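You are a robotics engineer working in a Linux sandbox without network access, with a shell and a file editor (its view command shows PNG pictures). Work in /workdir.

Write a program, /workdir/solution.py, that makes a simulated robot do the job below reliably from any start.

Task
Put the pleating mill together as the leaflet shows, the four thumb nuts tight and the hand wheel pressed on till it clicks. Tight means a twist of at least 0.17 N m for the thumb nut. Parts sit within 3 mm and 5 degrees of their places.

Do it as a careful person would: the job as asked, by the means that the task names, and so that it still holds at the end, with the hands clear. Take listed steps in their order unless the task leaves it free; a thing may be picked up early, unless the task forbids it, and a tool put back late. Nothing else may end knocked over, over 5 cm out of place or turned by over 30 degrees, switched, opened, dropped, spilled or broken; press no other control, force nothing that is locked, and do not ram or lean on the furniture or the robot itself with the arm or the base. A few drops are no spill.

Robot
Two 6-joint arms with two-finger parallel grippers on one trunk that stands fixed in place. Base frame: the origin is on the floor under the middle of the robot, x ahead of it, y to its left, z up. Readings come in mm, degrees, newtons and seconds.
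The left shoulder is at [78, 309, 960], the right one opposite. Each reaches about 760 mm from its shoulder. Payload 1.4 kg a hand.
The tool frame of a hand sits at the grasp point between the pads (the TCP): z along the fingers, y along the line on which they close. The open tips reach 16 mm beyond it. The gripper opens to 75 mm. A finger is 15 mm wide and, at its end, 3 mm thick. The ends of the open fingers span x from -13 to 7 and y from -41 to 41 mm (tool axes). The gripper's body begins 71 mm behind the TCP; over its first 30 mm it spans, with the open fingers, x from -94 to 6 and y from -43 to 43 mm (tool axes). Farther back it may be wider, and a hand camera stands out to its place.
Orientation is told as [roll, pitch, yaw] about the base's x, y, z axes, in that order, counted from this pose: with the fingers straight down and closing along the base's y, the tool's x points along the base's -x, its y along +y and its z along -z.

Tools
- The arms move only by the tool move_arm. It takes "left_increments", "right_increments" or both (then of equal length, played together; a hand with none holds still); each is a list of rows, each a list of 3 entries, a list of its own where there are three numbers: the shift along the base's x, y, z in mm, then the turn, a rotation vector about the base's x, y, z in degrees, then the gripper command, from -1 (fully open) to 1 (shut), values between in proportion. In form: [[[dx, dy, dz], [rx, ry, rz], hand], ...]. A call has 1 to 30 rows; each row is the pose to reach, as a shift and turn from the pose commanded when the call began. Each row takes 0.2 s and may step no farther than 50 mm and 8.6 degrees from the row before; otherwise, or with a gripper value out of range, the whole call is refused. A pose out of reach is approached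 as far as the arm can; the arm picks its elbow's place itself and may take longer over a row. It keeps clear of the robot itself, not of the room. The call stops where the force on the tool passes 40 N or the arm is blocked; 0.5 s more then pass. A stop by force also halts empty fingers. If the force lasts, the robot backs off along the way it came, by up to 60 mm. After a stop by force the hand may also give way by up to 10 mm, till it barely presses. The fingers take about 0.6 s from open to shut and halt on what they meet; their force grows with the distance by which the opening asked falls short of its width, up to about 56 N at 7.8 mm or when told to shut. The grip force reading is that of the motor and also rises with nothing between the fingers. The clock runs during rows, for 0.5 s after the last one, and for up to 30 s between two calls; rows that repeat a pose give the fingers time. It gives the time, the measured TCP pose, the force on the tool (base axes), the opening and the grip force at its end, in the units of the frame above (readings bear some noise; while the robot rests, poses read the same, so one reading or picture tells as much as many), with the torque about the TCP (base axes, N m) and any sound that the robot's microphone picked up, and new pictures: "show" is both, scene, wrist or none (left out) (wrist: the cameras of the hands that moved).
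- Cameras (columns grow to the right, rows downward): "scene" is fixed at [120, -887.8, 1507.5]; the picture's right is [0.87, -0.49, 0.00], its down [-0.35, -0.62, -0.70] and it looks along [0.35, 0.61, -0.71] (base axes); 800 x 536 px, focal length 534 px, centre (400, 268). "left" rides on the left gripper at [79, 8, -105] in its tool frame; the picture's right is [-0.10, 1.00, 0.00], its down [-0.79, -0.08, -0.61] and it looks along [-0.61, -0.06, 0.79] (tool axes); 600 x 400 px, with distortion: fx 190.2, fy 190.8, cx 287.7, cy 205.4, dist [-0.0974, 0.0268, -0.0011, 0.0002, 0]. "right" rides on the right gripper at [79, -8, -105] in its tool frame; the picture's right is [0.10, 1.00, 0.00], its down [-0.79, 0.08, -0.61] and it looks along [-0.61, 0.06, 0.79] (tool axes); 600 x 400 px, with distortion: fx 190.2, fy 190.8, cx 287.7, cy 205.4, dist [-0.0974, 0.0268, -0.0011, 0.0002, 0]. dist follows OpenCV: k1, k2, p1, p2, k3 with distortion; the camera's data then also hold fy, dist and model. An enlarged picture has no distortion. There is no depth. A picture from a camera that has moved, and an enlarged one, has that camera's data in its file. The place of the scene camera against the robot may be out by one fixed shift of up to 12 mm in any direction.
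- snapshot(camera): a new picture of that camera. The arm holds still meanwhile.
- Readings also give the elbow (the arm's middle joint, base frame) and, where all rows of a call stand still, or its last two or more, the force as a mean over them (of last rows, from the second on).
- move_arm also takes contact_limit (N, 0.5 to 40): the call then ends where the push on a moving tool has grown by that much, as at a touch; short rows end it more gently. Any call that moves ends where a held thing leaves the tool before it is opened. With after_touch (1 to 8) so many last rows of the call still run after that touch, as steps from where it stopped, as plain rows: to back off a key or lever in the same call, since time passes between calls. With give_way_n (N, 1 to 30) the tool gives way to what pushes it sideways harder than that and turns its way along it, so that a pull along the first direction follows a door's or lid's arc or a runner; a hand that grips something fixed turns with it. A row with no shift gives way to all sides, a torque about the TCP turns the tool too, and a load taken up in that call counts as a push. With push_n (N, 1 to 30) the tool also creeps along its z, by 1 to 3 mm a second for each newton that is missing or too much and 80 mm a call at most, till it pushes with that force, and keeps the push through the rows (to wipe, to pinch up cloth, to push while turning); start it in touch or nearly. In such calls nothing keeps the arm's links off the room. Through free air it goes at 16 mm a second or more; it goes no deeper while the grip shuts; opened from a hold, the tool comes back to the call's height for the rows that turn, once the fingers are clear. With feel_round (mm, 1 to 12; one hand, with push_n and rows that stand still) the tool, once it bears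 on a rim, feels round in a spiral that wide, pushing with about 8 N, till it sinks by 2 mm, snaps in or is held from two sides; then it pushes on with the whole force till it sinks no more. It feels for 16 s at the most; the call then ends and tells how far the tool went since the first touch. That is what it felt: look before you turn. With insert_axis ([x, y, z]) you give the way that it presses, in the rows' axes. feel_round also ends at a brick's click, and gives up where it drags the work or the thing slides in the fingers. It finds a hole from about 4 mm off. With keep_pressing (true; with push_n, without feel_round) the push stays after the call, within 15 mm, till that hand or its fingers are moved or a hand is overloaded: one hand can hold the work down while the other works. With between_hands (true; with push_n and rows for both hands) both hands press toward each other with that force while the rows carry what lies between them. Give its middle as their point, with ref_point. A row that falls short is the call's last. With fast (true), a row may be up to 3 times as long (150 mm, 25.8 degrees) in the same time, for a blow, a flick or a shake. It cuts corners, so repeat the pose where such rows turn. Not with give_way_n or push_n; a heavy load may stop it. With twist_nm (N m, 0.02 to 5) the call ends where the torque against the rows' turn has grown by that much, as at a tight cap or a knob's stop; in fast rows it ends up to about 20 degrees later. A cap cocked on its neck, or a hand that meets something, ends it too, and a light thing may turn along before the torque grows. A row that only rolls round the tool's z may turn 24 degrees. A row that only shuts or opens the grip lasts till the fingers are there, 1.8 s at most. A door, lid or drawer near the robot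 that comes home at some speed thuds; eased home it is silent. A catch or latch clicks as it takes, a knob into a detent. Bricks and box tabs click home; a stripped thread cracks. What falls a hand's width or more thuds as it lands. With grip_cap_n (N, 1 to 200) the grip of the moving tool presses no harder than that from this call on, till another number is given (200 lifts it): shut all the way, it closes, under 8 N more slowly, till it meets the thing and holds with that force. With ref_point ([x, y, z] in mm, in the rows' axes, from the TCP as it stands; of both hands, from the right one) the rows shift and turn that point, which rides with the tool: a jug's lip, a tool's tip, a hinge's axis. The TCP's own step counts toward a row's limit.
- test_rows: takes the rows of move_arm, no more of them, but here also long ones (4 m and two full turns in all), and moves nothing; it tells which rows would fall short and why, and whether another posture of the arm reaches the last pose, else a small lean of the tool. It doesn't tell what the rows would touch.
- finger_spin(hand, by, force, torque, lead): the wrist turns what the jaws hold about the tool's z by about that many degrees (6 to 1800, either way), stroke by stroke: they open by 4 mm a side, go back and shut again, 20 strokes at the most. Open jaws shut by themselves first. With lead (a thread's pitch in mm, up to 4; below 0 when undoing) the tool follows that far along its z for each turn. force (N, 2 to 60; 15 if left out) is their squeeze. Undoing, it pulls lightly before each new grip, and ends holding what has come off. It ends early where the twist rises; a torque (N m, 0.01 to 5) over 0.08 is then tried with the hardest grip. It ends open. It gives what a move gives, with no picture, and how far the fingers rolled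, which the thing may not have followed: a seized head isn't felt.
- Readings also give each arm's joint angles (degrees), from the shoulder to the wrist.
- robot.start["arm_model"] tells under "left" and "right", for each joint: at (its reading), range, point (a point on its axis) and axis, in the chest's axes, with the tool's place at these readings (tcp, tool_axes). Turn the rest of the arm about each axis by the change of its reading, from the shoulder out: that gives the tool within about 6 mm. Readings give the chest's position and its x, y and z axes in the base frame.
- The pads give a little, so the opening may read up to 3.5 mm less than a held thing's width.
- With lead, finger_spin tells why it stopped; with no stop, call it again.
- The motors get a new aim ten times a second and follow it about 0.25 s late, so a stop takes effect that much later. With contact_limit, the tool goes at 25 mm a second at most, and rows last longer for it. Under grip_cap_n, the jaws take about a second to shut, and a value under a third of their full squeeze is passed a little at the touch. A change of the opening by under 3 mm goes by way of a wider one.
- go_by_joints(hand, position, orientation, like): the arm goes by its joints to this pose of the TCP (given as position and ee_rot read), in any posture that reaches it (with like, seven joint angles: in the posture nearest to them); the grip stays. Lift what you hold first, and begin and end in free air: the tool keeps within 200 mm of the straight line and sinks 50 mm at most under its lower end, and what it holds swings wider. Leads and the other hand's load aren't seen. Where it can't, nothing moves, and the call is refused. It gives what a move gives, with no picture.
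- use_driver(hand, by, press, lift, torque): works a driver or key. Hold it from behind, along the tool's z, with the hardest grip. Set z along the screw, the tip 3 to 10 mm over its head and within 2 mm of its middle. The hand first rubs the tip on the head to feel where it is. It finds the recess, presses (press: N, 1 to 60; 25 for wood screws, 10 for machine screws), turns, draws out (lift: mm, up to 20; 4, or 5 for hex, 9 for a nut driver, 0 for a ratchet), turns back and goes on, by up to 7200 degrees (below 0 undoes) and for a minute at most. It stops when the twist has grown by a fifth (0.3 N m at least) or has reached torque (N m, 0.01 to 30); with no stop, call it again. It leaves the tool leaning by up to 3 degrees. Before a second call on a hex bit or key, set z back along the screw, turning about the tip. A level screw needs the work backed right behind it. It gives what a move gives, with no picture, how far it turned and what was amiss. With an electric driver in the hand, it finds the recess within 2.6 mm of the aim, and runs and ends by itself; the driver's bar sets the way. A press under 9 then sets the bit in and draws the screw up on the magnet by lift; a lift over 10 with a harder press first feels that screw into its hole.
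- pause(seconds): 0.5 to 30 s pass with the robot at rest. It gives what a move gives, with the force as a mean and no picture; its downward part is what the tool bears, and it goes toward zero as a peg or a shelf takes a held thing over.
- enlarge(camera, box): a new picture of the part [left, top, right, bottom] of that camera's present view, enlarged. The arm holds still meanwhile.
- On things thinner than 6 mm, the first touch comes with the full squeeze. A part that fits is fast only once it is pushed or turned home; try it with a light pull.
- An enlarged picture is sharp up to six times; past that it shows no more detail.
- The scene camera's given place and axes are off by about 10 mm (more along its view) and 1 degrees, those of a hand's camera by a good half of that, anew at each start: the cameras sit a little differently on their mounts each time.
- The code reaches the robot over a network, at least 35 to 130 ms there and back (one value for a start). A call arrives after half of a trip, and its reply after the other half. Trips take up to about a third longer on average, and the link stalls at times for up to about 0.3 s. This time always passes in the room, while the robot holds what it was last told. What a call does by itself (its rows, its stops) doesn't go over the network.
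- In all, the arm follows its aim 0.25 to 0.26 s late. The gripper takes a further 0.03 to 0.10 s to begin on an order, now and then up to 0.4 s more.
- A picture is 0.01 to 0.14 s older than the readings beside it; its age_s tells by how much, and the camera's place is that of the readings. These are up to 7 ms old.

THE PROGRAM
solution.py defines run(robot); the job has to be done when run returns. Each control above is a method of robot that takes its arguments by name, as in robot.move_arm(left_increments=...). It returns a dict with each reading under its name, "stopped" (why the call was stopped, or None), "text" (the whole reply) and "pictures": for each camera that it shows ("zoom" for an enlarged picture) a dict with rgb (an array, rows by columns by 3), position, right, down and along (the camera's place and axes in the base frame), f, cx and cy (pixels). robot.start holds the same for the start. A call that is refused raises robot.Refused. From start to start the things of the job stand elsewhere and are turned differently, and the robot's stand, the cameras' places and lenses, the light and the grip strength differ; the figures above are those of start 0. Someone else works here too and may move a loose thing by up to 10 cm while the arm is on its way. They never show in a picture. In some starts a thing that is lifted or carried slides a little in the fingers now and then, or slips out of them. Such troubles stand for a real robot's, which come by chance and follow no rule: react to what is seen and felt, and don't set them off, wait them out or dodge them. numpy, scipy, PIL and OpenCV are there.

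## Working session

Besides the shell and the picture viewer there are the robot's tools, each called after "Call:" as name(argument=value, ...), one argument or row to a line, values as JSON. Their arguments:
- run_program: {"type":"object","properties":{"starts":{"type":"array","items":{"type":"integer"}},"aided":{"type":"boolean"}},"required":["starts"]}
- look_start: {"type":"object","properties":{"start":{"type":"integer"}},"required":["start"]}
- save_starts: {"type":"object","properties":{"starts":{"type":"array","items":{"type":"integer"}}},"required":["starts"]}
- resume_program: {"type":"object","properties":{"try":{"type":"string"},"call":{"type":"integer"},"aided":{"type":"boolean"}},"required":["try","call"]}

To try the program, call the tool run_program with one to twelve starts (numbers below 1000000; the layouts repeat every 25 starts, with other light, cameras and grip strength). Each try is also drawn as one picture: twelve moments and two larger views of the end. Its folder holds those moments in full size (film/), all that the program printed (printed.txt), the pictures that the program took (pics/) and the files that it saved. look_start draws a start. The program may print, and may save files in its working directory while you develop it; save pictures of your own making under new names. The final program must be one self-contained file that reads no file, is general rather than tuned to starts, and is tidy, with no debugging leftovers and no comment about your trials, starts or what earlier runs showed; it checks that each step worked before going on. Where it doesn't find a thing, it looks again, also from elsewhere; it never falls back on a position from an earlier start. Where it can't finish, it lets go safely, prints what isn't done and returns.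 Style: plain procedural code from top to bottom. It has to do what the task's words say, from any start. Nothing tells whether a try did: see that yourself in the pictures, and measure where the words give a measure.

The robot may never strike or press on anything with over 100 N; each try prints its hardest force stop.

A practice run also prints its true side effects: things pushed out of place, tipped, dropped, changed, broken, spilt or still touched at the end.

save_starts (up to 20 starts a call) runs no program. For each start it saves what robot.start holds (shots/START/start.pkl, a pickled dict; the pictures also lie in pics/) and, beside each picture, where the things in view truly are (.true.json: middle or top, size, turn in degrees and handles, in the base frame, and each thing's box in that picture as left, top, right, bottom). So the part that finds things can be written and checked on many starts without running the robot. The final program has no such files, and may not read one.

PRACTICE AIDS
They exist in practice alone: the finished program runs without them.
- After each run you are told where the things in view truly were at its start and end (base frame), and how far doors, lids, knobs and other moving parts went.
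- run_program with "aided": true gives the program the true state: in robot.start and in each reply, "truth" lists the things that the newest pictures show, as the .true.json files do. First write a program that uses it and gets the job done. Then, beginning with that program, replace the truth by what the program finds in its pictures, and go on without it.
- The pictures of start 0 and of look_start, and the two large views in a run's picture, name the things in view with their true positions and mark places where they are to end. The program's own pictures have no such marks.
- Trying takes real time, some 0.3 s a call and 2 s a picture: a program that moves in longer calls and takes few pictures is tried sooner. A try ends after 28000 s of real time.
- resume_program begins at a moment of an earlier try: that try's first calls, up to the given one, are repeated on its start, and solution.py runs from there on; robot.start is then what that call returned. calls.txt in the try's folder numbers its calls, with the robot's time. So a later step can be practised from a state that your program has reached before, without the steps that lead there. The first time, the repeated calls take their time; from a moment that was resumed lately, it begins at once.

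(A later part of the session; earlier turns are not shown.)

```bash
cd /workdir && cat src/i_handling.py
```

```text
# ---------------------------------------------------------------- picking up and putting down

WEIGHTS = {'steel roller': 3.0, 'brass roller': 3.3, 'cheek': 1.4, 'pressure bar': 1.0, 'top plate': 1.0, 'feed block': 0.7}
UP = np.array([0, 0, 1.0])
AIMS = [(0, 0), (0.8, 0), (-0.7, 0), (0.4, 0.8), (0.4, -0.8), (1.5, 0), (-1.4, 0), (0, 1.5), (0, -1.5)]


def miss_of(hand, T, out=UP):
    """How far the tool, or the underside of what it holds, is aside of the line along out on which it would be with the tool at T."""
    held, points = arms[hand]['held'], np.zeros((1, 3))
    if held is not None:
        corners = SHAPES[held['kind']]['corners']
        points = apply(held['grip'], corners * [0.7, 0.7, 0])
    return norm(np.cross(apply(tool_pose(hand), points) - apply(T, points), out)).max()


def come_down(hand, T, tolerance, out=UP):
    """Comes to T from above and always from the same side, so that friction and play act alike each time.

    The joints stick and slip, so it tries till the readings are near enough."""
    above = shifted(raised(hand, T, 7), out * [7, 7, 0])
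    above = chain(hand, joints_for(hand, above)[0] + np.array([0.55, 0, 0, 0, 0.5, 0.5]) * out[2])[0]
    for attempt in range(6):
        path = straight(aimed_pose(hand), above) + [between(above, T, share) for share in [0, *eased(3, 2)]]
        stopped, along = follow(hand, path, trust=1 / (attempt + 1.3)), (tool_pose(hand) - T)[:3, 3] @ out
        say('  down', (tool_pose(hand) - T)[:3, 3], miss_of(hand, T, out))  # dev
        if stopped or miss_of(hand, T, out) < tolerance * (1 + 0.15 * attempt) and abs(along) < max(1.8 + 0.3 * attempt, tolerance / 2):
            break
    arms[hand]['told'] = None
    return stopped


def sink(hand, height, pace, **options):
    """Goes straight down from there till the tool is at this height."""
    T = aimed_pose(hand)
    return move(hand, [shifted(T, [0, 0, height - T[2, 3]])], pace, trust=0, **options)


def let_arm_rest(hand):
    if room_to_move(hand, tool_pose(hand)) < 45:
        wait(0.7)


def forget(thing):
    say('forget', thing['kind'], thing['T'][:3, 3])  # dev
    job['last seen'] = thing['T'][:3, 3]
    job['things'] = [other for other in job['things'] if other is not thing]


def recheck(view, thing, reach):
    """Brings a loose part's pose up to date, or forgets the part if it is gone. Gives how far it lay from where it was expected."""
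    others, before = solids(others_than(thing)), thing['T']
    if share_in_sight(view, SHAPES[thing['kind']], before, others) < 0.5:
        return 0
    T, score = search_near(view, thing['kind'], before, others, reach)
    say('recheck', thing['kind'], offset(before, T), score, np.array(job['why']))  # dev
    if score < (0.23 if reach > 6 else 0.12):
        forget(thing)
        return np.inf
    thing['T'] = T
    return norm(corners_of(thing) - apply(before, SHAPES[thing['kind']]['corners'])).max()


def is_clear(hand, T, opening, things, floor=TABLE):
    return room_to_move(hand, T) > -3 and headroom(T, hand_points(hand, opening), height_maps(things), floor=floor)[0, 0] > -1


def way_out(T):
    """The steepest direction along the pads."""
    return unit(np.array([0, 0, 1]) - T[2, 1] * T[:3, 1])


def is_holding(hand):
    held = arms[hand]['held']
    return held is not None and max(held['width'] - 5, 0.7) < opening_of(hand) < held['width'] + 4


def held_solid(hand):
    held = arms[hand]['held']
    return SHAPES[held['kind']], tool_pose(hand) @ held['grip']


def held_pose(view, held, reach):
    """How the part sits between the pads, sought within reach of where it was, and the share of its edges seen there."""
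    shape, tool, others = SHAPES[held['kind']], view['tool'], solids(others_than())
    T, R = tool @ held['grip'], np.kron(np.eye(2), held['grip'][:3, :3])
    swivel = 0.0 if held['kind'] == 'hand wheel' and reach < 5 else 1.0
    spread = [reach, 0.4, reach, 1, 0.2 + 1.3 * reach * swivel, 1] if reach else [0.7, 0.2, 0.7, 0.3, 0.1 + swivel, 0.3]
    if reach:
        poses = [tool @ pose([0, 0, 6], ry(angle)) @ pose([0, 0, -6]) @ held['grip'] for angle in span(0.37 * reach ** 2 * swivel, 3)]
        T, _ = best_match(view, shape, poses, grid(span(reach, 1.0), [0], span(reach, 1.0)) @ tool[:3, :3].T, others, slack=3)
    T, share, _ = fit_shape([view], shape, T, R.T @ np.diag(1 / np.square(spread)) @ R, others, (7, 6, 5, 4, 3, 2.5, 2, 2), tool @ held['grip'])
    say('held', reach, offset(inv(held['grip']), inv(T) @ tool), share)  # dev
    return inv(tool) @ T, share


def fit_held(hand, view):
    """Brings the held part's place in the hand up to date; it is sought farther off if it fits worse than before. Tells whether it was seen."""
    held = arms[hand]['held']
    grip, share = held_pose(view, held, 0 if held['share'] else 4)
    for reach in (4, 10):
        if share < max(0.8 * held['share'], 0.3):
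            other, better = held_pose(view, held, reach)
            grip, share = (other, better) if better > share + 0.06 else (grip, share)
    if share > 0.2:
        held.update(grip=grip, share=max(share, 0.9 * held['share']))
    return share > 0.2


def look_at_held(hand):
    shape, T = held_solid(hand)
    return look_at(hand, arms[hand]['held']['kind'], T, 8)


def pick(plan):
    """Takes up the part as planned. Gives False where things are not as expected, so that it is planned anew."""
    hand, thing, opening = plan['hand'], plan['thing'], plan['openings'][0]
    relative = inv(thing['T']) @ plan['tools'][0]
    if travel(hand, raised(hand, plan['tools'][0], 50), opening):
        return False
    let_arm_rest(hand)
    view = look_at(hand, thing['kind'], thing['T'], 40)
    if recheck(view, thing, 12) > 14:
        return False
    for other in others_than(thing):
        if other['state'] == 'loose' and norm(other['T'][:2, 3] - thing['T'][:2, 3]) < 70:
            recheck(view, other, 12)
    T = thing['T'] @ relative
    if not is_clear(hand, T, opening, others_than(thing), min(TABLE, corners_of(thing)[:, 2].min())):
        return False
    near = shifted(T, 10 * way_out(T))
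    above = inv(thing['T']) @ raised(hand, near, max(corners_of(thing)[:, 2].max() + 19 - near[2, 3], 1))
    near = inv(thing['T']) @ near
    if come_down(hand, thing['T'] @ above, 9) or recheck(look_at(hand, thing['kind'], thing['T']), thing, 4) > 6:
        return False
    if miss_of(hand, thing['T'] @ above) > 0.9 and come_down(hand, thing['T'] @ above, 0.9):
        return False
    T = thing['T'] @ relative
    stopped = move(hand, [thing['T'] @ near, T], 6)
    say('at grasp', offset(T, tool_pose(hand)), job['reply'][hand + '_force'])  # dev
    if not stopped:
        set_opening(hand, plan['width'] - 11)
        grip = inv(plan['grasp']) if plan.get('askew') else inv(tool_pose(hand)) @ T @ inv(plan['grasp'])
        grip = pose(grip[:3, 3] * [1, 0, 1] + inv(plan['grasp'])[:3, 3] * [0, 1, 0], plan['grasp'][:3, :3].T)
        arms[hand]['held'] = thing
        thing.update(state='held', grip=grip, planned=grip, width=plan['width'], share=0)
        say('shut', opening_of(hand), job['reply'][hand + '_grasp_force'])  # dev
    if stopped or not is_holding(hand):
        let_go(hand, opening, 'loose')
        return False
    T, weight = tool_pose(hand), np.array([0, 0, -WEIGHTS.get(thing['kind'], 0.0)])
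    follow(hand, [T] + straight(T, raised(hand, T, 28), 9), load=(weight, apply(grip, SHAPES[thing['kind']]['corners'].mean(0))))
    say('lifted', (tool_pose(hand) - T)[:3, 3])  # dev
    return is_holding(hand) and fit_held(hand, look_at_held(hand))


def let_go(hand, opening, state):
    """Opens the fingers and takes them up and away."""
    thing, T = arms[hand]['held'], tool_pose(hand)
    if thing is not None:
        thing.update(T=T @ thing['grip'], state=state)
    arms[hand]['held'] = None
    follow(hand, [T] * 3, [arms[hand]['opening'], opening, opening], load=NO_LOAD)
    say('opened', (tool_pose(hand) - T)[:3, 3])  # dev
    T = shifted(T, 12 * way_out(T))
    move(hand, [T, raised(hand, T, 25)], step=12)


def put_down(hand, T, opening):
    """Sets the held part down on the table in the pose T."""
    held = arms[hand]['held']
    if travel(hand, raised(hand, T @ inv(held['grip']), 30)) or not is_holding(hand) or not fit_held(hand, look_at_held(hand)):
        return
    goal = T @ inv(held['grip'])
    goal = shifted(goal, [0, 0, np.clip(-headroom(goal, hand_points(hand, opening), height_maps([]), floor=TABLE)[0, 0], 0, 8)])
    if room_to_move(hand, goal) < -3:
        return
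    come_down(hand, shifted(goal, [0, 0, 6]), 9)
    sink(hand, goal[2, 3], 2.5)
    say('put', offset(goal, tool_pose(hand)))  # dev
    let_go(hand, opening, 'loose')
    held.update(T=pose([*held['T'][:2, 3], T[2, 3]], T[:3, :3]), relays=held.get('relays', 0) + 1, shunned=[])


def set_aside(hand):
    """Frees the hand after something went amiss: what it still holds goes onto the table, and what it has lost is forgotten."""
    held = arms[hand]['held']
    wait(1.0)
    if is_holding(hand) and fit_held(hand, look_at_held(hand)):
        grasp = inv(held['grip'])[None], np.array([held['width']]), np.zeros(1)
        sites = [table_site(held, {hand}, up) for up in [UPRIGHT] + FALLEN.get(held['kind'], [])]
        for site in [dict(pick_site(held), shunned=[])] * (held['kind'] in ON_RACK) + sites:
            plan = best_grasp(hand, grasp, [dict(site, poses=[shifted(T, [0, 0, 8]) for T in site['poses']])])
            if plan:
                put_down(hand, site['poses'][plan['choices'][0]], plan['openings'][0])
                break
    if arms[hand]['held'] is None:
        return
    if is_holding(hand):
        x, y = free_places(held, {hand})[0]
        T = pose([x, y, TABLE], tool_turn(bearing(hand, [x, y]), 20))
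        travel(hand, shifted(T, [0, 0, 2 - headroom(T, load_points(hand), height_maps([]))[0, 0]]))
    else:
        arms[hand]['load'] = NO_LOAD
    let_go(hand, min(held['width'] + 14, FULL_OPENING), 'loose')
    forget(held)


def hover(plan):
    """Takes the hand to where it sees the part that is to be pushed; gives the reason if it was stopped."""
    hand, start = plan['hand'], plan['tools'][0]
    say('PUSH', plan['thing']['kind'], hand, plan['shift'], start[:3, 3], tilt_of(start), room_to_move(hand, start), plan['cost'])  # dev
    stopped = travel(hand, shifted(raised(hand, start, corners_of(plan['thing'])[:, 2].max() + 34 - start[2, 3]), plan['shift']), 30)
    wait(0.7)
    return stopped


def push(plan, moved):
    """Pushes a part with the closed finger tips as planned; it has turned out to lie that far from where it was thought to."""
    hand, (start, end) = plan['hand'], (shifted(T, moved) for T in plan['tools'])
    move(hand, [raised(hand, start, corners_of(plan['thing'])[:, 2].max() + 26 - start[2, 3])], opening=0)
    come_down(hand, start, 2.5)
    move(hand, [end], 3, trust=0)
    say('pushed', (tool_pose(hand) - end)[:3, 3])  # dev
    move(hand, [shifted(end, 10 * unit(-plan['shift']))], 3)
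    move(hand, [raised(hand, tool_pose(hand), 45)], 12)


def rake(kind):
    """Draws a part that cannot be gripped where it lies toward an arm. Tells whether there was a way to do so."""
    plan = cheapest(plan for thing in things_of(kind, 'loose') for hand in HANDS for plan in rake_plans(hand, thing))
    if plan is None:
        return False
    thing, before = plan['thing'], plan['thing']['T']
    if not hover(plan) and recheck(look_at(plan['hand'], kind, before, 30), thing, 12) < 14:
        push(plan, (thing['T'] - before)[:3, 3])
        thing['T'] = shifted(thing['T'], plan['shift'])
        forget(thing)
    return True


# ---------------------------------------------------------------- putting parts into the mill

def mill_parts():
    return [(SHAPES[thing['kind']], thing['seat']) for thing in job['things'] if thing['state'] == 'placed']


def fit_mill(views, mill, others):
    """The mill's pose as it appears in these views, of which the last shows all of it, and how well it fits."""
    whole = joined([(SHAPES['base'], np.eye(4))] + mill_parts())
    for reach, step, slack in ((4, 1.0, 2), (12, 1.5, 3)):
        T, _ = best_match(views[-1], whole, [mill], grid(span(reach, step), span(reach, step), span(reach / 2, 2)), others, slack)
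        T, share, _ = fit_shape(views[-1:], whole, T, [3, 3, 3, 0.6, 0.6, 0.6], others, (6, 5, 4, 3, 2, 2))
        if share > 0.35:
            break
    before = T  # dev
    others = others + [(shape, T @ seat) for shape, seat in mill_parts()]
    T, fine, count = fit_shape(views, SHAPES['base'], T, [0.5, 0.5, 0.5, 0.2, 0.2, 0.2], others, (4, 3, 2.5, 2, 2))
    say('mill', offset(mill, T), share, offset(before, T)[:3], fine, count)  # dev
    return T if share > 0.25 else mill


def look_at_mill(hand, mill):
    return look(hand, apply(mill, SHAPES['base']['corners']), 0)


def sight(hand, mill):
    """Looks at the held part and the mill together; gives the mill's pose as it appears from here, or None if the part is not seen."""
    shape, T = held_solid(hand)
    corners = apply(T, shape['corners'])
    views = [look(hand, np.vstack([corners, corners - [0, 0, 15]]), 10), look_at_mill(hand, mill)]
    return fit_mill(views, mill, [held_solid(hand)]) if fit_held(hand, views[0]) else None


def approach(hand, place):
    """Carries the held part to this place in the mill's frame; gives the mill's pose as it appears there, or None."""
    if travel(hand, job['mill'] @ place @ inv(arms[hand]['held']['grip'])) or not is_holding(hand):
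        return None
    let_arm_rest(hand)
    return sight(hand, job['mill'])


def place_for(hand, place, leeway=0):
    """This place in the mill's frame, raised within the leeway if the part has slid so that the hand would not fit there; or None."""
    held = arms[hand]['held']
    shift, angle = distance(inv(held['grip']), inv(held['planned']))
    for height in np.arange(0, max(leeway, 1), 1.5) if shift > 1.5 or angle > 3 else ():
        if is_clear(hand, job['mill'] @ shifted(place, [0, 0, height]) @ inv(held['grip']), held['opening'], others_than()):
            return shifted(place, [0, 0, height])
    return place if shift < 4 and angle < 5 else None


def line_up(hand, place, mill, out=UP):
    """Brings the held part to this place in the mill's frame, by sight; gives the mill's pose as it appears there, or None."""
    held = arms[hand]['held']
    for _ in range(3):
        if come_down(hand, mill @ place @ inv(held['grip']), 9, out) or not is_holding(hand):
            return None
        mill = sight(hand, mill)
        if mill is None:
            return None
        goal = mill @ place @ inv(held['grip'])
        say('line up', offset(mill @ place, tool_pose(hand) @ held['grip']), miss_of(hand, goal, out))  # dev
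        if miss_of(hand, goal, out) < 4:
            break
    if miss_of(hand, goal, out) > 0.9:
        come_down(hand, goal, 0.8, out)
    return mill


def lower(hand, seat, height, pace):
    """Lowers the held part to this height over its seat, unless something holds it up; gives the height that it has come to."""
    grip, start = arms[hand]['held']['grip'], aimed_pose(hand)[2, 3]
    level = (seat @ inv(grip))[2, 3]
    for z in np.linspace(start, level + height, int(abs(start - level - height) / 36) + 2)[1:]:
        stopped = sink(hand, z, pace)
        say('lower', z - level, offset(seat, tool_pose(hand) @ grip), job['reply'][hand + '_force'])  # dev
        if stopped or tool_pose(hand)[2, 3] > z + 9:
            break
    return tool_pose(hand)[2, 3] - level


def rock_down(hand, seat, height, push, aside):
    """Rocks the held part and rubs it round a little while it is pushed down; gives the height that it has come to."""
    grip, (weight, point), T = arms[hand]['held']['grip'], arms[hand]['load'], tool_pose(hand)
    part, path = T @ grip, []
    for angle, z in zip(range(0, 1080, 60), np.minimum(np.arange(18) / 8, 1) * (seat[2, 3] + height - part[2, 3])):
        swing = min(angle / 240, 1, (1020 - angle) / 180)
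        path.append(pose(part[:3, 3] + rz(0.65 * angle) @ [aside * swing, 0, z], turn(rz(angle) @ [2.5 * swing, 0, 0]) @ part[:3, :3]) @ inv(grip))
    follow(hand, path, load=(weight + [0, 0, push], point))
    follow(hand, [tool_pose(hand)] * 2, load=(weight, point))
    say('rocked', push, offset(seat, tool_pose(hand) @ grip))  # dev
    return (tool_pose(hand) @ grip)[2, 3] - seat[2, 3]


def thread_on(hand, planned, mill):
    """Lowers the held part onto its posts or pins or into its slots, till they guide it. Gives the mill's pose as it appears, or None."""
    held = arms[hand]['held']
    for x, y in AIMS:
        place = place_for(hand, planned, ENTRIES[held['kind']][2] - 2 - (planned - held['seat'])[2, 3])
        if place is None:
            return None
        entry, guided = np.array(ENTRIES[held['kind']])[::2] - (place - held['seat'])[2, 3]
        mill = line_up(hand, shifted(place, [x, y, max(entry, 0) + 3]), mill)
        if mill is None:
            return None
        reached = lower(hand, mill @ place, max(entry - 9, -1.5), 2.2)
        if reached > max(entry - 3.5, guided, 4):
            reached = rock_down(hand, mill @ place, entry - 7, 0, 4.5)
        if reached < entry - 3.5 and entry > 7.5:
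            reached = lower(hand, mill @ place, -1.5, 6)
        if max(4, guided) < reached < entry - 3.5:
            reached = rock_down(hand, mill @ place, max(reached - 20, -1.5), 2, 2)
            reached = lower(hand, mill @ place, -1.5, 6)
        if reached < max(4, guided):
            seen = sight(hand, mill)
            miss = offset((mill if seen is None else seen) @ place, tool_pose(hand) @ held['grip'])
            say('IN', held['kind'], miss, seen is not None, (place - held['seat'])[2, 3])  # dev
            if seen is not None and norm(miss[:2]) < 3.5 and miss[2] < max(4, guided) + 2 and norm(miss[3:]) < 8:
                held['place'] = place
                return seen
        if reached < entry - 3.5:
            move(hand, [shifted(tool_pose(hand), [0, 0, max(entry, 0) + 3 - reached])], 6)
    return None


def lay_in(hand, place, mill):
    """Sets the tray's front edge down in the pocket, shakes it in between the side walls, draws it to the front wall and lets go.

    Gives the mill's pose as it appears, or None."""
    held = arms[hand]['held']
    mill = None if mill is None or place_for(hand, place) is None else line_up(hand, shifted(place, [4, 0, 9]), mill)
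    if mill is None:
        return None
    move(hand, [mill @ shifted(place, p) @ inv(held['grip']) for p in ([4, 0, -3], [4, 4, -4], [4, -4, -4], [3, 3, -4])], 2.2, trust=0)
    edge = apply(held['grip'], [-25, 0, 0])
    for pull in (1.5, 2.5, 3.2):
        path = [mill @ shifted(place, [0, y, -3]) @ inv(held['grip']) for y in (0, -2, -4, -4, 0, 4, 4, 2, 0, 0)]
        follow(hand, path, trust=0, load=(pull * (mill[:3, 0] + 0.5 * UP), edge))
        seen = sight(hand, mill)
        mill = mill if seen is None else seen
        miss = apply(inv(mill) @ tool_pose(hand), edge) - apply(place, [-25, 0, 0])
        say('lay', pull, miss, job['reply'][hand + '_force'])  # dev
        if miss[0] < (2 if miss[2] < 2.5 else 0):
            break
    set_opening(hand, held['opening'] + 2)
    peek(hand, mill)  # dev
    for share in (0.5, 0):
        follow(hand, path[-2:], trust=0, load=(share * arms[hand]['load'][0], edge))
    peek(hand, mill)  # dev
    let_go(hand, arms[hand]['opening'], 'loose')
    return mill


def place_in_mill(hand, thing, mill):
    """Looks how a part that was let go lies against its seat; gives the mill's pose, the offset and how well the picture bears that out."""
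    kind, shape, seat = thing['kind'], SHAPES[thing['kind']], thing['seat']
    wait(0.5)
    views = [look_at(hand, kind, mill @ seat), look_at_mill(hand, mill)]
    mill = fit_mill(views, mill, [(shape, mill @ seat)])
    others = [(SHAPES['base'], mill)] + [(other, mill @ place) for other, place in mill_parts()]
    out = np.array([0, -1, 0]) if kind == 'hand wheel' else UP
    poses, moves, spread = [mill @ seat], np.outer(np.arange(-2, ENTRIES[kind][0] + 3, 0.7), out), [*0.3 + 2.7 * np.abs(out), 0.5, 0.5, 0.3]
    if kind == 'tray':
        poses = [nudged(mill @ seat, [0, 0, 2.5 * bool(a or b), a, b, c]) for a, b, c in grid(*[[-5, 0, 5]] * 3)]
        moves, spread = grid(span(13, 1.5) + 7.5, span(9, 1.5), [0]), [4, 4, 2, 3, 3, 4]
    T, _ = best_match(views[0], shape, poses, moves @ mill[:3, :3].T, others, 3)
    T, share, count = fit_shape(views[:1], shape, T, spread, others, (6, 5, 4, 3, 2, 2))
    say('SITS', kind, offset(mill @ seat, T), share, count)  # dev
    return mill, offset(mill @ seat, T), share


def seat_tray(hand, place):
    """Lays the held tray into its pocket; if it comes to ride on the pocket's wall, a finger tip pushes it in."""
    tray = arms[hand]['held']
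    mill = lay_in(hand, place, approach(hand, shifted(place, [4, 0, 15])))
    for attempt in range(6 * (mill is not None)):
        mill, miss, share = place_in_mill(hand, tray, mill)
        if share < 0.2 or norm(miss[:2]) < 2.8 and miss[2] < 1.7 and norm(miss[3:]) < 3.5:
            return count_as_placed(tray, share)
        tray['T'] = job['mill'] @ nudged(tray['seat'], miss)
        ways = [job['mill'][:3, :3] @ unit(np.array([-max(miss[0], 0) - more, -miss[1], 0])) for more in (0.5, 2, 4)]
        plan = cheapest(push_plan(hand, tray, way, norm(miss[:2]) + 4, tray['T'][2, 3] + 13) for way in ways)
        if plan is None or hover(plan):
            break
        mill = place_in_mill(hand, tray, mill)[0]
        push(plan, apply(mill @ inv(job['mill']), tray['T'][:3, 3]) - tray['T'][:3, 3])
    return False


def insert(hand, place):
    """Threads the held part on, lets it go and sees that it sits; if it sticks, it is rocked down."""
    held = arms[hand]['held']
    kind, seat = held['kind'], held['seat']
    mill = approach(hand, shifted(place, [0, 0, max(seat[2, 3] + ENTRIES[kind][0] - place[2, 3], 0) + 10]))
    mill = None if mill is None else thread_on(hand, place, mill)
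    if mill is None:
        return False
    for attempt in range(3):
        let_go(hand, held['opening'], 'held')
        mill, miss, share = place_in_mill(hand, held, mill)
        if share < 0.2 or attempt == 2 or miss[2] < max(5.5 if 'roller' in kind else 2.2, (held['place'] - seat)[2, 3]):
            break
        T = mill @ shifted(seat, [0, 0, miss[2]]) @ inv(held['grip'])
        come_down(hand, shifted(T, 14 * way_out(T)), 1.5)
        move(hand, [T], 6)
        set_opening(hand, held['width'] - 11)
        arms[hand]['held'] = held
        say('again', offset(T, tool_pose(hand)), opening_of(hand))  # dev
        rock_down(hand, mill @ held['place'], -3, 2, 2)
    return count_as_placed(held, share)


def count_as_placed(thing, share):
    """Takes the part as placed, unless too little of it was seen in its seat and it is found on the table instead."""
    thing.update(T=job['mill'] @ thing['seat'], state='placed')
    if share < 0.2:
        forget(thing)
        survey(True, job.pop('last seen'))
        if thing['kind'] not in missing_kinds():
            return False
        job['things'].append(thing)
    return True
```

```bash
cd /workdir && cat src/h_planning.py
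```

```text
# ---------------------------------------------------------------- keeping clear of things

MAP_CORNER, MAP_SIZE = np.array([120, -850]), np.array([760, 1450])
MARGINS = (1.5, 3, 5, 8, 12)
CRUISE = TABLE + 72
ROBOT_STAND = box_corners([100, -430, 0], [160, 430, 862])


def surface_points(hulls, gap):
    points = []
    for corners in hulls:
        for a, b, c in corners[ConvexHull(corners).simplices]:
            n = int(3 * max(norm(b - a), norm(c - a), norm(c - b)) / gap) + 1
            shares = grid(np.arange(n + 1), np.arange(n + 1)) / n
            points.append(a + shares[shares.sum(1) < 1.001] @ [b - a, c - a])
    points = np.vstack([np.vstack(hulls)] + points)
    return points[np.unique(np.floor(points / gap), axis=0, return_index=True)[1]]


def hand_points(hand, opening):
    """Points all over the hand in the tool's frame; the fourth number picks the margin that each one needs."""
    if 'skin' not in arms[hand]:
        hulls = FINGERS[1]['hulls']
        finger = np.vstack([hulls[0], surface_points(hulls[:1], 4), surface_points(hulls[1:], 7)])
        palm = np.vstack([PALMS[hand]['corners'], surface_points(PALMS[hand]['hulls'], 9)])
        arms[hand]['skin'] = np.c_[finger, finger[:, 2] < -22], palm[palm[:, 2] > -140]
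    finger, palm = arms[hand]['skin']
    finger = finger + [0, opening / 2, 0, 0]
    return np.vstack([finger, finger * [1, -1, 1, 1], np.c_[palm, np.full(len(palm), 2)]])


def load_points(hand):
    """The same for the hand as it is now, with what it holds."""
    points, held = hand_points(hand, opening_of(hand)), arms[hand]['held']
    if held is not None:
        part = apply(held['grip'], surface_points(SHAPES[held['kind']]['hulls'], 6))
        points = np.vstack([points, np.c_[part, np.zeros(len(part))]])
    return points


def height_maps(things):
    """For each margin, how high a point has to be over each place to keep that far from the things."""
    ground = np.zeros(MAP_SIZE, np.float32)
    hulls = [ROBOT_STAND] + [apply(T, corners) for shape, T in solids(things) for corners in shape['hulls']]
    for points in sorted(hulls, key=lambda points: points[:, 2].max()):
        cells = np.round((points[:, :2] - MAP_CORNER)[:, ::-1] * 8).astype(np.int32)
        cv2.fillConvexPoly(ground, cv2.convexHull(cells), float(points[:, 2].max()), shift=3)
    discs = [cv2.getStructuringElement(cv2.MORPH_ELLIPSE, (2 * int(margin) + 1,) * 2) for margin in MARGINS]
    return np.array([cv2.dilate(ground, disc) + margin for disc, margin in zip(discs, MARGINS)])


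def table_map():
    """Where the table is sure to be: amid the things that stand on it."""
    table, points = np.zeros(MAP_SIZE, np.uint8), np.vstack([corners_of(thing) for thing in job['things']])
    cv2.fillConvexPoly(table, cv2.convexHull(np.int32(points[:, :2] - MAP_CORNER)[:, ::-1].copy()), 1)
    return cv2.dilate(table, np.ones((17, 17)))


def headroom(poses, points, maps, levels=(0,), floor=TABLE + 2.4):
    """For each level of margins and each pose, how far the points could sink; below 0 they are too near to something."""
    poses, rooms = np.float32(poses).reshape(-1, 4, 4), []
    xyz, classes = np.float32(np.c_[points[:, :3], np.ones(len(points))].T), points[:, 3].astype(np.int32)
    for first in range(0, max(len(poses), 1), 300):
        x, y, z = (poses[first:first + 300, axis] @ xyz for axis in range(3))
        cells = (np.clip(x - MAP_CORNER[0] + 0.5, 0, MAP_SIZE[0] - 1).astype(np.int32) * MAP_SIZE[1]
                 + np.clip(y - MAP_CORNER[1] + 0.5, 0, MAP_SIZE[1] - 1).astype(np.int32))
        over_floor = (z - floor - 1.5 * classes).min(1)
        rooms.append([np.minimum((z - maps.ravel()[cells + np.minimum(classes + level, 4) * MAP_SIZE.prod()]).min(1), over_floor)
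                      for level in levels])
    return np.concatenate(rooms, 1)


def raised(hand, T, height):
    """The pose T that much higher, tilted outward if the arm would not reach it otherwise."""
    wanted, angle = min(room_to_move(hand, T), 12), np.radians(bearing(hand, T[:3, 3]))
    poses = np.array([pose(T[:3, 3] + [0, 0, height], turn([tilt * np.sin(angle), -tilt * np.cos(angle), 0]) @ T[:3, :3])
                      for tilt in range(20)])
    return poses[np.argmax(np.minimum(room_to_move(hand, poses), wanted))]


def swing(hand, A, B):
    """Rows from A to B along which each joint turns evenly."""
    a, b = joints_for(hand, A)[0], joints_for(hand, B)[0]
    way = [chain(hand, a + (b - a) * share)[0] for share in np.linspace(0, 1, 13)]
    count = int(12 * np.max(np.divide([distance(*pair) for pair in zip(way[:-1], way[1:])], [44, 7.8]))) + 1
    return [chain(hand, a + (b - a) * share)[0] for share in eased(count, 4 if count > 2 else 2)]


def travel(hand, goal, opening=None):
    """Goes up, over everything and down to the goal; the other arm gets out of the way first."""
    other = HANDS[hand == 'right']
    if not arms[other].get('parked', True):
        park(other)
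    arms[hand].update(parked=False, told=None)
    start, maps = tool_pose(hand), height_maps(others_than())
    opening = arms[hand]['opening'] if opening is None else opening
    points = np.vstack([load_points(hand), hand_points(hand, opening)])
    floor = CRUISE if distance(start, goal)[0] > 70 else TABLE + 15
    lifts = np.maximum(-headroom([start, goal], points, maps, (3,), floor)[0], 0)
    for _ in range(12):
        A, B = raised(hand, start, lifts[0]), raised(hand, goal, lifts[1])
        over = swing(hand, A, B)
        rooms = headroom(over, points, maps, (3,), floor - 12)[0]
        if rooms.min() > -1:
            break
        share = (rooms.argmin() + 0.5) / len(over)
        lifts += (3 - rooms.min()) * np.minimum(2 * np.array([1 - share, share]), 1)
    up = straight(start, A) if lifts[0] > 1 else []
    down = straight(B, goal) if lifts[1] > 1 else []
    return follow(hand, up + over + down, [arms[hand]['opening']] * len(up) + [opening] * len(over + down))


def park(hand):
    travel(hand, pose([330, 400 * SIDE[hand], 960], tool_turn(10 * SIDE[hand], 5)))
    arms[hand]['parked'] = True


# ---------------------------------------------------------------- choosing grasps
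# A part is gripped by one of its boxes: middle, half sizes, and the axes along which the fingers may close.
# A box without depth stands for the side of a cylinder.

GRIP_BOXES = {
    'cheek': [((x, 0, 29), (13.8, 9, 29), 'yz') for x in (-21.2, 21.2)] + [((x, 0, 52), (13.8, 9, 6), 'x') for x in (-21.2, 21.2)],
    'steel roller': [((0, 0, 0), (12.7, 30, 0), 'x')],
    'brass roller': [((0, 0, 0), (12.7, 30, 0), 'x')],
    'feed block': [((0, 0, 18), (27.8, 29, 18), 'xyz')],
    'side guide': [((0, 0, 8), (23, 6, 8), 'xyz')],
    'tray': [((0, 0, 11), (20.5, 27.5, 10.5), 'y'), ((0, 0, 11), (25, 23, 10.5), 'x'), ((23.7, 0, 11), (1.3, 21, 10.5), 'x')],
    'pressure bar': [((0, 0, 6), (35, 9, 6), 'xyz')],
    'spring': [((0, 0, 10), (0, 7.5, 10), 'y'), ((0, 0, 10), (5, 5, 10), 'z')],
    'top plate': [((0, 0, 14), (0, 7.5, 10), 'y')],
    'thumb nut': [((0, 0, 10.5), (0, 11.6, 5.5), 'y'), ((0, 0, 8), (5, 5, 8), 'z')],
    'hand wheel': [((0, 0, 0), (20.3, 9, 0), 'x'), ((0, 0, 0), (14, 9, 14), 'y')],
}
HALF_TURNS = [np.eye(4), pose(R=rz(180))]
ROLLS = [pose(R=ry(angle)) for angle in span(36, 6)]
SPINS = [pose(R=rz(angle)) for angle in range(0, 360, 10)]
SYMMETRIES = {'spring': SPINS, 'thumb nut': SPINS, 'steel roller': ROLLS, 'brass roller': [A @ B for A in HALF_TURNS for B in ROLLS],
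              'hand wheel': [pose(R=ry(angle)) for angle in range(0, 360, 6)]}
ENTRIES = {  # heights over its seat: where a part first meets the mill, where it may be let go, where it is safely guided
    'cheek': (102, 0, 20), 'steel roller': (39, 15, 20), 'brass roller': (16, 7.5, 11), 'feed block': (46, 5, 15), 'side guide': (10, 0, 5),
    'tray': (6, 0, 0), 'pressure bar': (44, 0, 15), 'spring': (32, 0, 22), 'top plate': (12, 0, 5), 'thumb nut': (8.3, 0, 0),
    'hand wheel': (11, 0, 0)}
GRASPS = {}


def penetrates(shape, points, depth=0.0):
    """For each set of points, whether one of them lies in the shape."""
    result = np.zeros(len(points), bool)
    low, high = shape['corners'].min(0) - 2, shape['corners'].max(0) + 2
    row, column = np.nonzero(np.all((points > low) & (points < high), -1))
    for planes in shape['solids']:
        result[row[(points[row, column] @ planes[:, :3].T + planes[:, 3]).max(1) < -depth]] = True
    return result


def box_grasps(middle, half, axis, up):
    """Tool poses that close on the box along this axis from above, and what speaks against each."""
    y = np.eye(3)[axis]
    frame = pose(middle, np.c_[np.cross(y, up), y, up])
    a, width, b = np.abs(frame[:3, :3].T @ half) * [1, 2, 1]
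    face = grid(np.linspace(-a, a, int(a) + 1), [0], np.linspace(-b, b, int(b * (1 if a else 2)) + 1))
    choices = grid(span(a + 3, 6 if a > 8 else 3), np.arange(max(-b - 9, b - 26) + 1.5, b - 3, 2.5), span(48, 4), [0, 180])
    poses = np.array([pose([u, 0, w], tool_turn(0, tilt) @ rz(flip)) @ pose([0, 0, -16]) for u, w, tilt, flip in choices])
    x, _, z = np.einsum('nji,npj->inp', poses[:, :3, :3], face - poses[:, None, :3, 3])
    touch = (x > -7.5) & (x < 6) & (np.abs(z) < 16)
    count = np.maximum(touch.sum(1), 1)
    mid_x, mid_z = (x * touch).sum(1) / count, (z * touch).sum(1) / count
    spread = np.sqrt((touch * ((x - mid_x[:, None]) ** 2 + (z - mid_z[:, None]) ** 2)).sum(1) / count)
    depth = np.minimum(16 - mid_z, 1.3 * np.minimum(6 - mid_x, mid_x + 7.5))
    keep = (spread > 1.6) & (depth > 2.4) & (choices[:, 2] * np.cos(np.radians(choices[:, 3])) > -38)
    return frame @ poses[keep], np.full(keep.sum(), width), 10 / spread[keep] + 14 / depth[keep] + max(width - 60, 0) / 2 + 1.5 * (axis == 0 and 0 < b < 10)


def grasps_of(kind, up=UPRIGHT):
    """All grasps on a part whose axis up points upward, as tool poses in its frame, widths and costs."""
    key, shape = (kind, up), SHAPES[kind]
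    if key not in GRASPS:
        found = [box_grasps(middle, np.array(half), 'xyz'.index(axis), np.array(up, float))
                 for middle, half, axes in GRIP_BOXES[kind] for axis in axes if not up['xyz'.index(axis)]]
        poses, widths, costs = (np.concatenate(column) for column in zip(*found))
        if kind == 'top plate':
            poses, widths, costs = np.concatenate([spin @ poses for spin in SPINS[:18]]), np.tile(widths, 18), np.tile(costs, 18)
        lever = poses[:, :3, 3] + 8 * poses[:, :3, 2] - shape['corners'].mean(0)
        costs = costs + 0.04 * norm(np.cross(lever, up))
        lowest = ((poses[:, :3, :3] @ FINGERS[1]['hulls'][0].T + poses[:, :3, 3:]).transpose(0, 2, 1) @ up).min(1)
        costs[lowest < (shape['corners'] @ up).min() + 2.5] = np.inf
        keep = np.zeros(len(poses), bool)
        for width in np.unique(widths):
            points, rows = hand_points('right', width + 3.5), np.flatnonzero((widths == width) & np.isfinite(costs))
            points = np.c_[points[points[:, 2] > -75, :3], np.ones(np.sum(points[:, 2] > -75))]
            for some in np.array_split(rows, len(rows) // 500 + 1):
                keep[some] = ~penetrates(shape, (poses[some, :3] @ points.T).transpose(0, 2, 1), -1.2)
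        GRASPS[key] = poses[keep], widths[keep], costs[keep]
    return GRASPS[key]


def tilt_of(T):
    return np.degrees(np.arccos(np.clip(-T[..., 2, 2], -1, 1)))


def reach_costs(hand, poses, rise=0.0):
    """What speaks against each tool pose as far as the arm goes; with rise it has to move well there and that much higher."""
    room = room_to_move(hand, poses)
    if rise:
        room = np.minimum(room, room_to_move(hand, poses + pose([0, 0, rise]) - np.eye(4))) - 4
    tilt = tilt_of(poses)
    cost = 0.025 * tilt + (0.01 if rise else 0.004) * np.maximum(tilt - 26, 0) ** 2 + 0.008 * np.maximum(26 - room, 0) ** 2
    return np.where((room >= 0) & (tilt < 56), cost + 1.5 * np.abs(poses[..., 2, 1]), np.inf)


def crowding_costs(hand, poses, widths, maps, gaps):
    """What speaks against each tool pose as far as the things around go, and the opening that suits there."""
    costs, openings = np.full(len(poses), np.inf), np.zeros(len(poses))
    for width in np.unique(widths):
        for gap, penalty in gaps:
            rows, opening = np.flatnonzero((widths == width) & (costs > penalty)), min(width + 2 * gap, FULL_OPENING)
            free = headroom(poses[rows], hand_points(hand, opening), maps, (0, 1, 2)) >= 0
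            cost = penalty + np.array([np.inf, 3, 1, 0])[free.sum(0)]
            openings[rows] = np.where(cost < costs[rows], opening, openings[rows])
            costs[rows] = np.minimum(cost, costs[rows])
    return costs, openings


def best_grasp(hand, grasps, sites, limit=np.inf):
    """The cheapest grasp that works at every site. A site offers several part poses, each at a cost of its own.

    Gives the cost, the grasp, its width, and for each site the number of the pose, the tool's pose and its opening."""
    poses, widths, costs = grasps
    tools = [site['tools'] if 'tools' in site else np.array(site['poses'])[:, None] @ poses for site in sites]
    tables = [reach_costs(hand, tool, site['rise']) + site['costs'] for tool, site in zip(tools, sites)]
    for T in sites[0].get('shunned', ()):
        tables[0] += 4 * (norm((tools[0] - T)[..., :3, 3]) + 50 * norm((tools[0] - T)[..., :3, 2]) < 16)
    openings = [np.full(table.shape, np.nan) for table in tables]
    while True:
        choices, totals = [table.argmin(0) for table in tables], costs + sum(table.min(0) for table in tables)
        order = np.argsort(totals)[:150]
        order = order[totals[order] < limit]
        if not len(order):
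            return None
        k = order[0]
        if not any(np.isnan(opening[choice[k], k]) for opening, choice in zip(openings, choices)):
            return {'cost': totals[k], 'hand': hand, 'grasp': poses[k], 'width': widths[k], 'choices': [choice[k] for choice in choices],
                    'tools': [tool[choice[k], k] for tool, choice in zip(tools, choices)],
                    'openings': [opening[choice[k], k] for opening, choice in zip(openings, choices)]}
        for site, tool, table, opening, choice in zip(sites, tools, tables, openings, choices):
            some = order[np.isnan(opening[choice[order], order]) & np.isfinite(sum(table.min(0)[order] for table in tables))]
            extra, opening[choice[some], some] = crowding_costs(hand, tool[choice[some], some], widths[some], site['maps'], site['gaps'])
            table[choice[some], some] += extra


def cheapest(plans):
    return min([plan for plan in plans if plan], key=lambda plan: plan['cost'], default=None)


def pick_site(thing):
    poses = [thing['T'] @ same for same in SYMMETRIES.get(thing['kind'], HALF_TURNS)]
    return {'poses': poses, 'costs': 0, 'rise': 0, 'maps': height_maps(others_than(thing)), 'gaps': ((10, 0), (5, 1)),
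            'shunned': thing.get('shunned', [])}


def runs_back(good):
    """For each entry of a ring, how many good ones follow it backward without a gap, itself counted."""
    return np.cumprod([np.roll(good, k, 0) for k in range(len(good))], 0).sum(0)


def seat_site(hand, kind, seat):
    """The places in which a part may be let go: its seat, or above it for parts that find the last of the way by themselves.

    The tray goes in with its front edge first. A nut is best put on so that a long clockwise stroke can follow,
    and the wheel with the camera facing it."""
    entry, drop, _ = ENTRIES[kind]
    places = [(shifted(seat, [0, 0, height]), 0.3 * height) for height in np.arange(0, drop + 1, 2.5)]
    if kind == 'tray':
        places = [(seat @ pose([-25, 0, 0], ry(-pitch)) @ pose([25, 0, 0]), 0.03 * (pitch - 13) ** 2) for pitch in range(10, 26, 3)]
    sames = SYMMETRIES.get(kind, HALF_TURNS)
    poses = np.array([job['mill'] @ place @ same for place, _ in places for same in sames])
    costs = np.repeat([cost for _, cost in places], len(sames))[:, None]
    if kind == 'thumb nut':
        strokes = runs_back(room_to_move(hand, poses[:, None] @ grasps_of(kind)[0]) > 8)
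        costs = np.where(strokes > 4, 60 / np.maximum(strokes, 1) + 200 / np.maximum(strokes.max(0), 1) - 13, np.inf)
    if kind == 'hand wheel':
        costs = costs + 30 * (grasps_of(kind)[0][:, 1, 0] > -0.3) - 8
    return {'poses': poses, 'costs': costs, 'rise': entry + 10, 'maps': height_maps(others_than()), 'gaps': ((4, 0), (2.5, 0.7)),
            'parts': [(place, same) for place, _ in places for same in sames]}


def free_places(thing, hands):
    """Open places on the table that the hands reach with ease."""
    radius = norm(SHAPES[thing['kind']]['corners'][:, :2]).max()
    room = cv2.distanceTransform(np.uint8(height_maps(others_than(thing))[0] < TABLE) & job['table'], cv2.DIST_L2, 5)
    places = grid(np.arange(315 + radius, 600, 8), np.arange(-560, 300, 8.0))
    room = room[tuple((places - MAP_CORNER).astype(int).T)] - radius
    far = np.max([norm(places - arm_axis(hand)[:2]) for hand in hands], 0)
    merit, chosen = np.where(room > min(10, room.max() - 1), np.minimum(room, 50) - 0.3 * np.maximum(np.abs(far - 420) - 50, 0), -np.inf), []
    while len(chosen) < 5 and np.isfinite(merit.max()):
        chosen.append(places[merit.argmax()])
        merit[norm(places - chosen[-1]) < 45] = -np.inf
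    return chosen


def table_site(thing, hands, up):
    """Free places on which the part could lie with this axis up."""
    poses = [pose([x, y, TABLE], rz(yaw)) @ rest_pose(thing['kind'], up) for x, y in free_places(thing, hands) for yaw in range(0, 360, 15)]
    return dict(pick_site(thing), shunned=[], poses=np.reshape(poses, (-1, 4, 4)), gaps=((6, 0), (3, 1)))


def stage_site(thing, hand, then):
    """Places to put the part down, each at the cost of taking it up from there with the grasp of the plan then."""
    site = table_site(thing, {hand, then['hand']}, then['up'])
    tools = site['poses'] @ then['grasp']
    crowding = crowding_costs(then['hand'], tools, np.full(len(tools), then['width']), site['maps'], pick_site(thing)['gaps'])[0]
    period = (KINDS[thing['kind']][2] or 15) // 15 if then['up'] == UPRIGHT else 24
    costs = (reach_costs(then['hand'], tools) + crowding).reshape(-1, 24 // period, period)
    costs = np.repeat(costs.min(1, keepdims=True), 24 // period, 1).ravel()
    return dict(site, poses=site['poses'][np.isfinite(costs)], costs=costs[np.isfinite(costs), None])


def askew_site(thing, grasps):
    """Picks in which the pads meet the part at a slant and turn it their way as they close."""
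    site = pick_site(thing)
    tools = (np.array(site['poses'])[:, None] @ grasps[0])[:, None]
    slants = grid(span(45, 15) if KINDS[thing['kind']][2] else [0], span(20, 10))
    pads, level = tools[..., :3, 3] + 8 * tools[..., :3, 2], np.cross(tools[..., :3, 1], [0, 0, 1])
    turns = slants[:, 0, None, None] * np.array([0, 0, 1]) + slants[:, 1, None, None] * level
    R = Rotation.from_rotvec(turns.reshape(-1, 3), degrees=True).as_matrix().reshape(*turns.shape, 3) @ tools[..., :3, :3]
    tools = np.repeat(tools, len(slants), 1)
    tools[..., :3, :3], tools[..., :3, 3] = R, pads - 8 * R[..., 2]
    return dict(site, tools=tools.reshape(-1, *tools.shape[2:]), costs=np.tile(2 + np.abs(slants) @ [0.04, 0.12], len(tools))[:, None],
                maps=height_maps(others_than()), gaps=((11, 0), (18, 0.2), (28, 0.4), (6, 1)))


def grasps_between(kind, up, other_up):
    """The grasps that come from above in both ways of lying."""
    grasps = grasps_of(kind, up)
    return [column[grasps[0][:, :3, 2] @ other_up < -0.55] for column in grasps]


def relay_plan(hand, thing, then, limit, askew):
    """Brings the part to where the grasp of the plan then can take it."""
    up = up_of(thing['T'])
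    grasps = grasps_between(thing['kind'], up, then['up'])
    if norm(thing['T'][:2, 3] - arm_axis(hand)[:2]) > 740:
        return None
    if askew:
        grasps = [column[(grasps[0][:, :3, 2] @ up > -0.94) & (grasps[0][:, :3, 0] @ up < 0)] for column in grasps]
    if not len(grasps[0]):
        return None
    site = askew_site(thing, grasps) if askew else pick_site(thing)
    tools = site['tools'] if askew else np.array(site['poses'])[:, None] @ grasps[0]
    keep, stage = np.isfinite(reach_costs(hand, tools).min(0)), stage_site(thing, hand, then)
    if not keep.any() or not len(stage['poses']):
        return None
    return best_grasp(hand, [column[keep] for column in grasps], [dict(site, tools=tools[:, keep]), stage], limit)


def best_relay(things, then, best):
    """The plan best, or a cheaper one that brings one of the things to where the plan then can begin."""
    for askew, least in ((False, 5), (True, 10)):
        for thing in things:
            for hand in HANDS:
                extra = then['cost'] - 2 + 6 * thing.get('relays', 0)
                limit = (best['cost'] if best else np.inf) - extra
                plan = relay_plan(hand, thing, then, limit, askew) if limit > least else None
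                if plan:
                    best = dict(plan, cost=plan['cost'] + extra, thing=thing, askew=askew)
    return best


def righting_plans(thing, final):
    """For each side on which the part can lie, the best way to stand it upright from a good place."""
    for up in FALLEN.get(thing['kind'], ()):
        grasps = grasps_between(thing['kind'], up, UPRIGHT)
        sites = {hand: [table_site(thing, {hand}, up), stage_site(thing, hand, final)] for hand in HANDS}
        plan = cheapest(best_grasp(hand, grasps, sites[hand]) for hand in HANDS if len(sites[hand][1]['poses']))
        if plan:
            yield dict(plan, up=up)


def plan_step(kind, seat):
    """The best way to get a part of this kind toward its seat: straight there, or first to a better place on the table."""
    sites = {hand: seat_site(hand, kind, seat) for hand in HANDS}
    final = cheapest(best_grasp(hand, grasps_of(kind), [sites[hand]]) for hand in HANDS)
    if final is None:
        return None
    best, final['up'] = None, UPRIGHT
    things = sorted(things_of(kind, 'loose'), key=lambda thing: norm(thing['T'][:2, 3] - arm_axis(final['hand'])[:2]))
    for thing in things:
        for hand in HANDS if up_of(thing['T']) == UPRIGHT else ():
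            plan = best_grasp(hand, grasps_of(kind), [pick_site(thing), sites[hand]], best['cost'] if best else np.inf)
            if plan:
                place, same = sites[hand]['parts'][plan['choices'][1]]
                best = dict(plan, thing=thing, place=place, same=same)
    best = best_relay(things, final, best)
    fallen = [thing for thing in things if up_of(thing['T']) != UPRIGHT]
    for then in righting_plans(fallen[0], final) if fallen and not best else ():
        best = best_relay(fallen, then, best)
    return best


def push_plan(hand, thing, way, length, height):
    """The best way for the closed finger tips, at this height, to push a part that far along the way; or None."""
    middle, tips = corners_of(thing).mean(0), FINGERS[1]['hulls'][0] * [[[1, 1, 1]], [[1, -1, 1]]]
    skin = surface_points([apply(thing['T'], hull) for hull in SHAPES[thing['kind']]['hulls']], 4) - middle
    behind = np.max(-skin[np.abs(np.cross(skin, way)[:, 2]) < 9] @ way, initial=0)
    hands = np.array([pose(R=rz(bearing(hand, middle) + swing) @ ry(-tilt) @ rz(roll) @ DOWN) @ pose([0, 0, -16])
                      for swing, tilt, roll in grid(span(40, 20), np.arange(8, 56, 4), span(120, 15))])
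    hands[:, 2, 3] += height - (hands[:, 2, :3] @ tips.reshape(-1, 3).T + hands[:, 2, 3:]).min(1)
    starts = np.concatenate([hands + pose(np.r_[middle[:2], 0] - (behind + gap) * way) - np.eye(4) for gap in range(6, 40, 4)])
    path = np.array([starts + pose(share * (length + 8) * way) - np.eye(4) for share in np.linspace(0, 1, 5)])
    costs, points = reach_costs(hand, starts) + reach_costs(hand, path[-1]) / 2, hand_points(hand, 0)
    free = headroom(starts, points[points[:, 3] == 0], height_maps([thing]), (1,), 0)[0].reshape(-1, len(hands)) >= 0
    rows = np.flatnonzero((free & (np.cumsum(free, 0) == 1)).ravel() & np.isfinite(costs))
    rooms = headroom(path[:, rows], points, height_maps(others_than(thing)), (0, 1)).reshape(2, 5, -1).min(1)
    costs = costs[rows] + np.array([np.inf, 4, 0])[(rooms >= 0).sum(0)]
    if not np.isfinite(costs).any():
        return None
    return {'cost': costs.min(), 'hand': hand, 'thing': thing, 'tools': path[[0, -1], rows[costs.argmin()]], 'shift': length * way}


def rake_plans(hand, thing):
    """Ways to draw a part nearer with the finger tips, one for each direction that is free."""
    corners, maps = corners_of(thing), height_maps(others_than(thing))
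    skin = surface_points([apply(thing['T'], hull) for hull in SHAPES[thing['kind']]['hulls']], 4)
    for course in span(75, 15):
        way = rz(bearing(hand, corners.mean(0)) + course) @ [-1, 0, 0]
        free = headroom([pose(length * way) for length in range(5, 75, 5)], np.c_[skin, np.ones(len(skin))], maps, floor=0)[0] >= 0
        length = 5 * np.cumprod(free).sum() - 5
        plan = push_plan(hand, thing, way, length, corners[:, 2].min() + 4.5) if length > 15 else None
        if plan:
            yield dict(plan, cost=plan['cost'] - 0.3 * length * np.cos(np.radians(course)))
```

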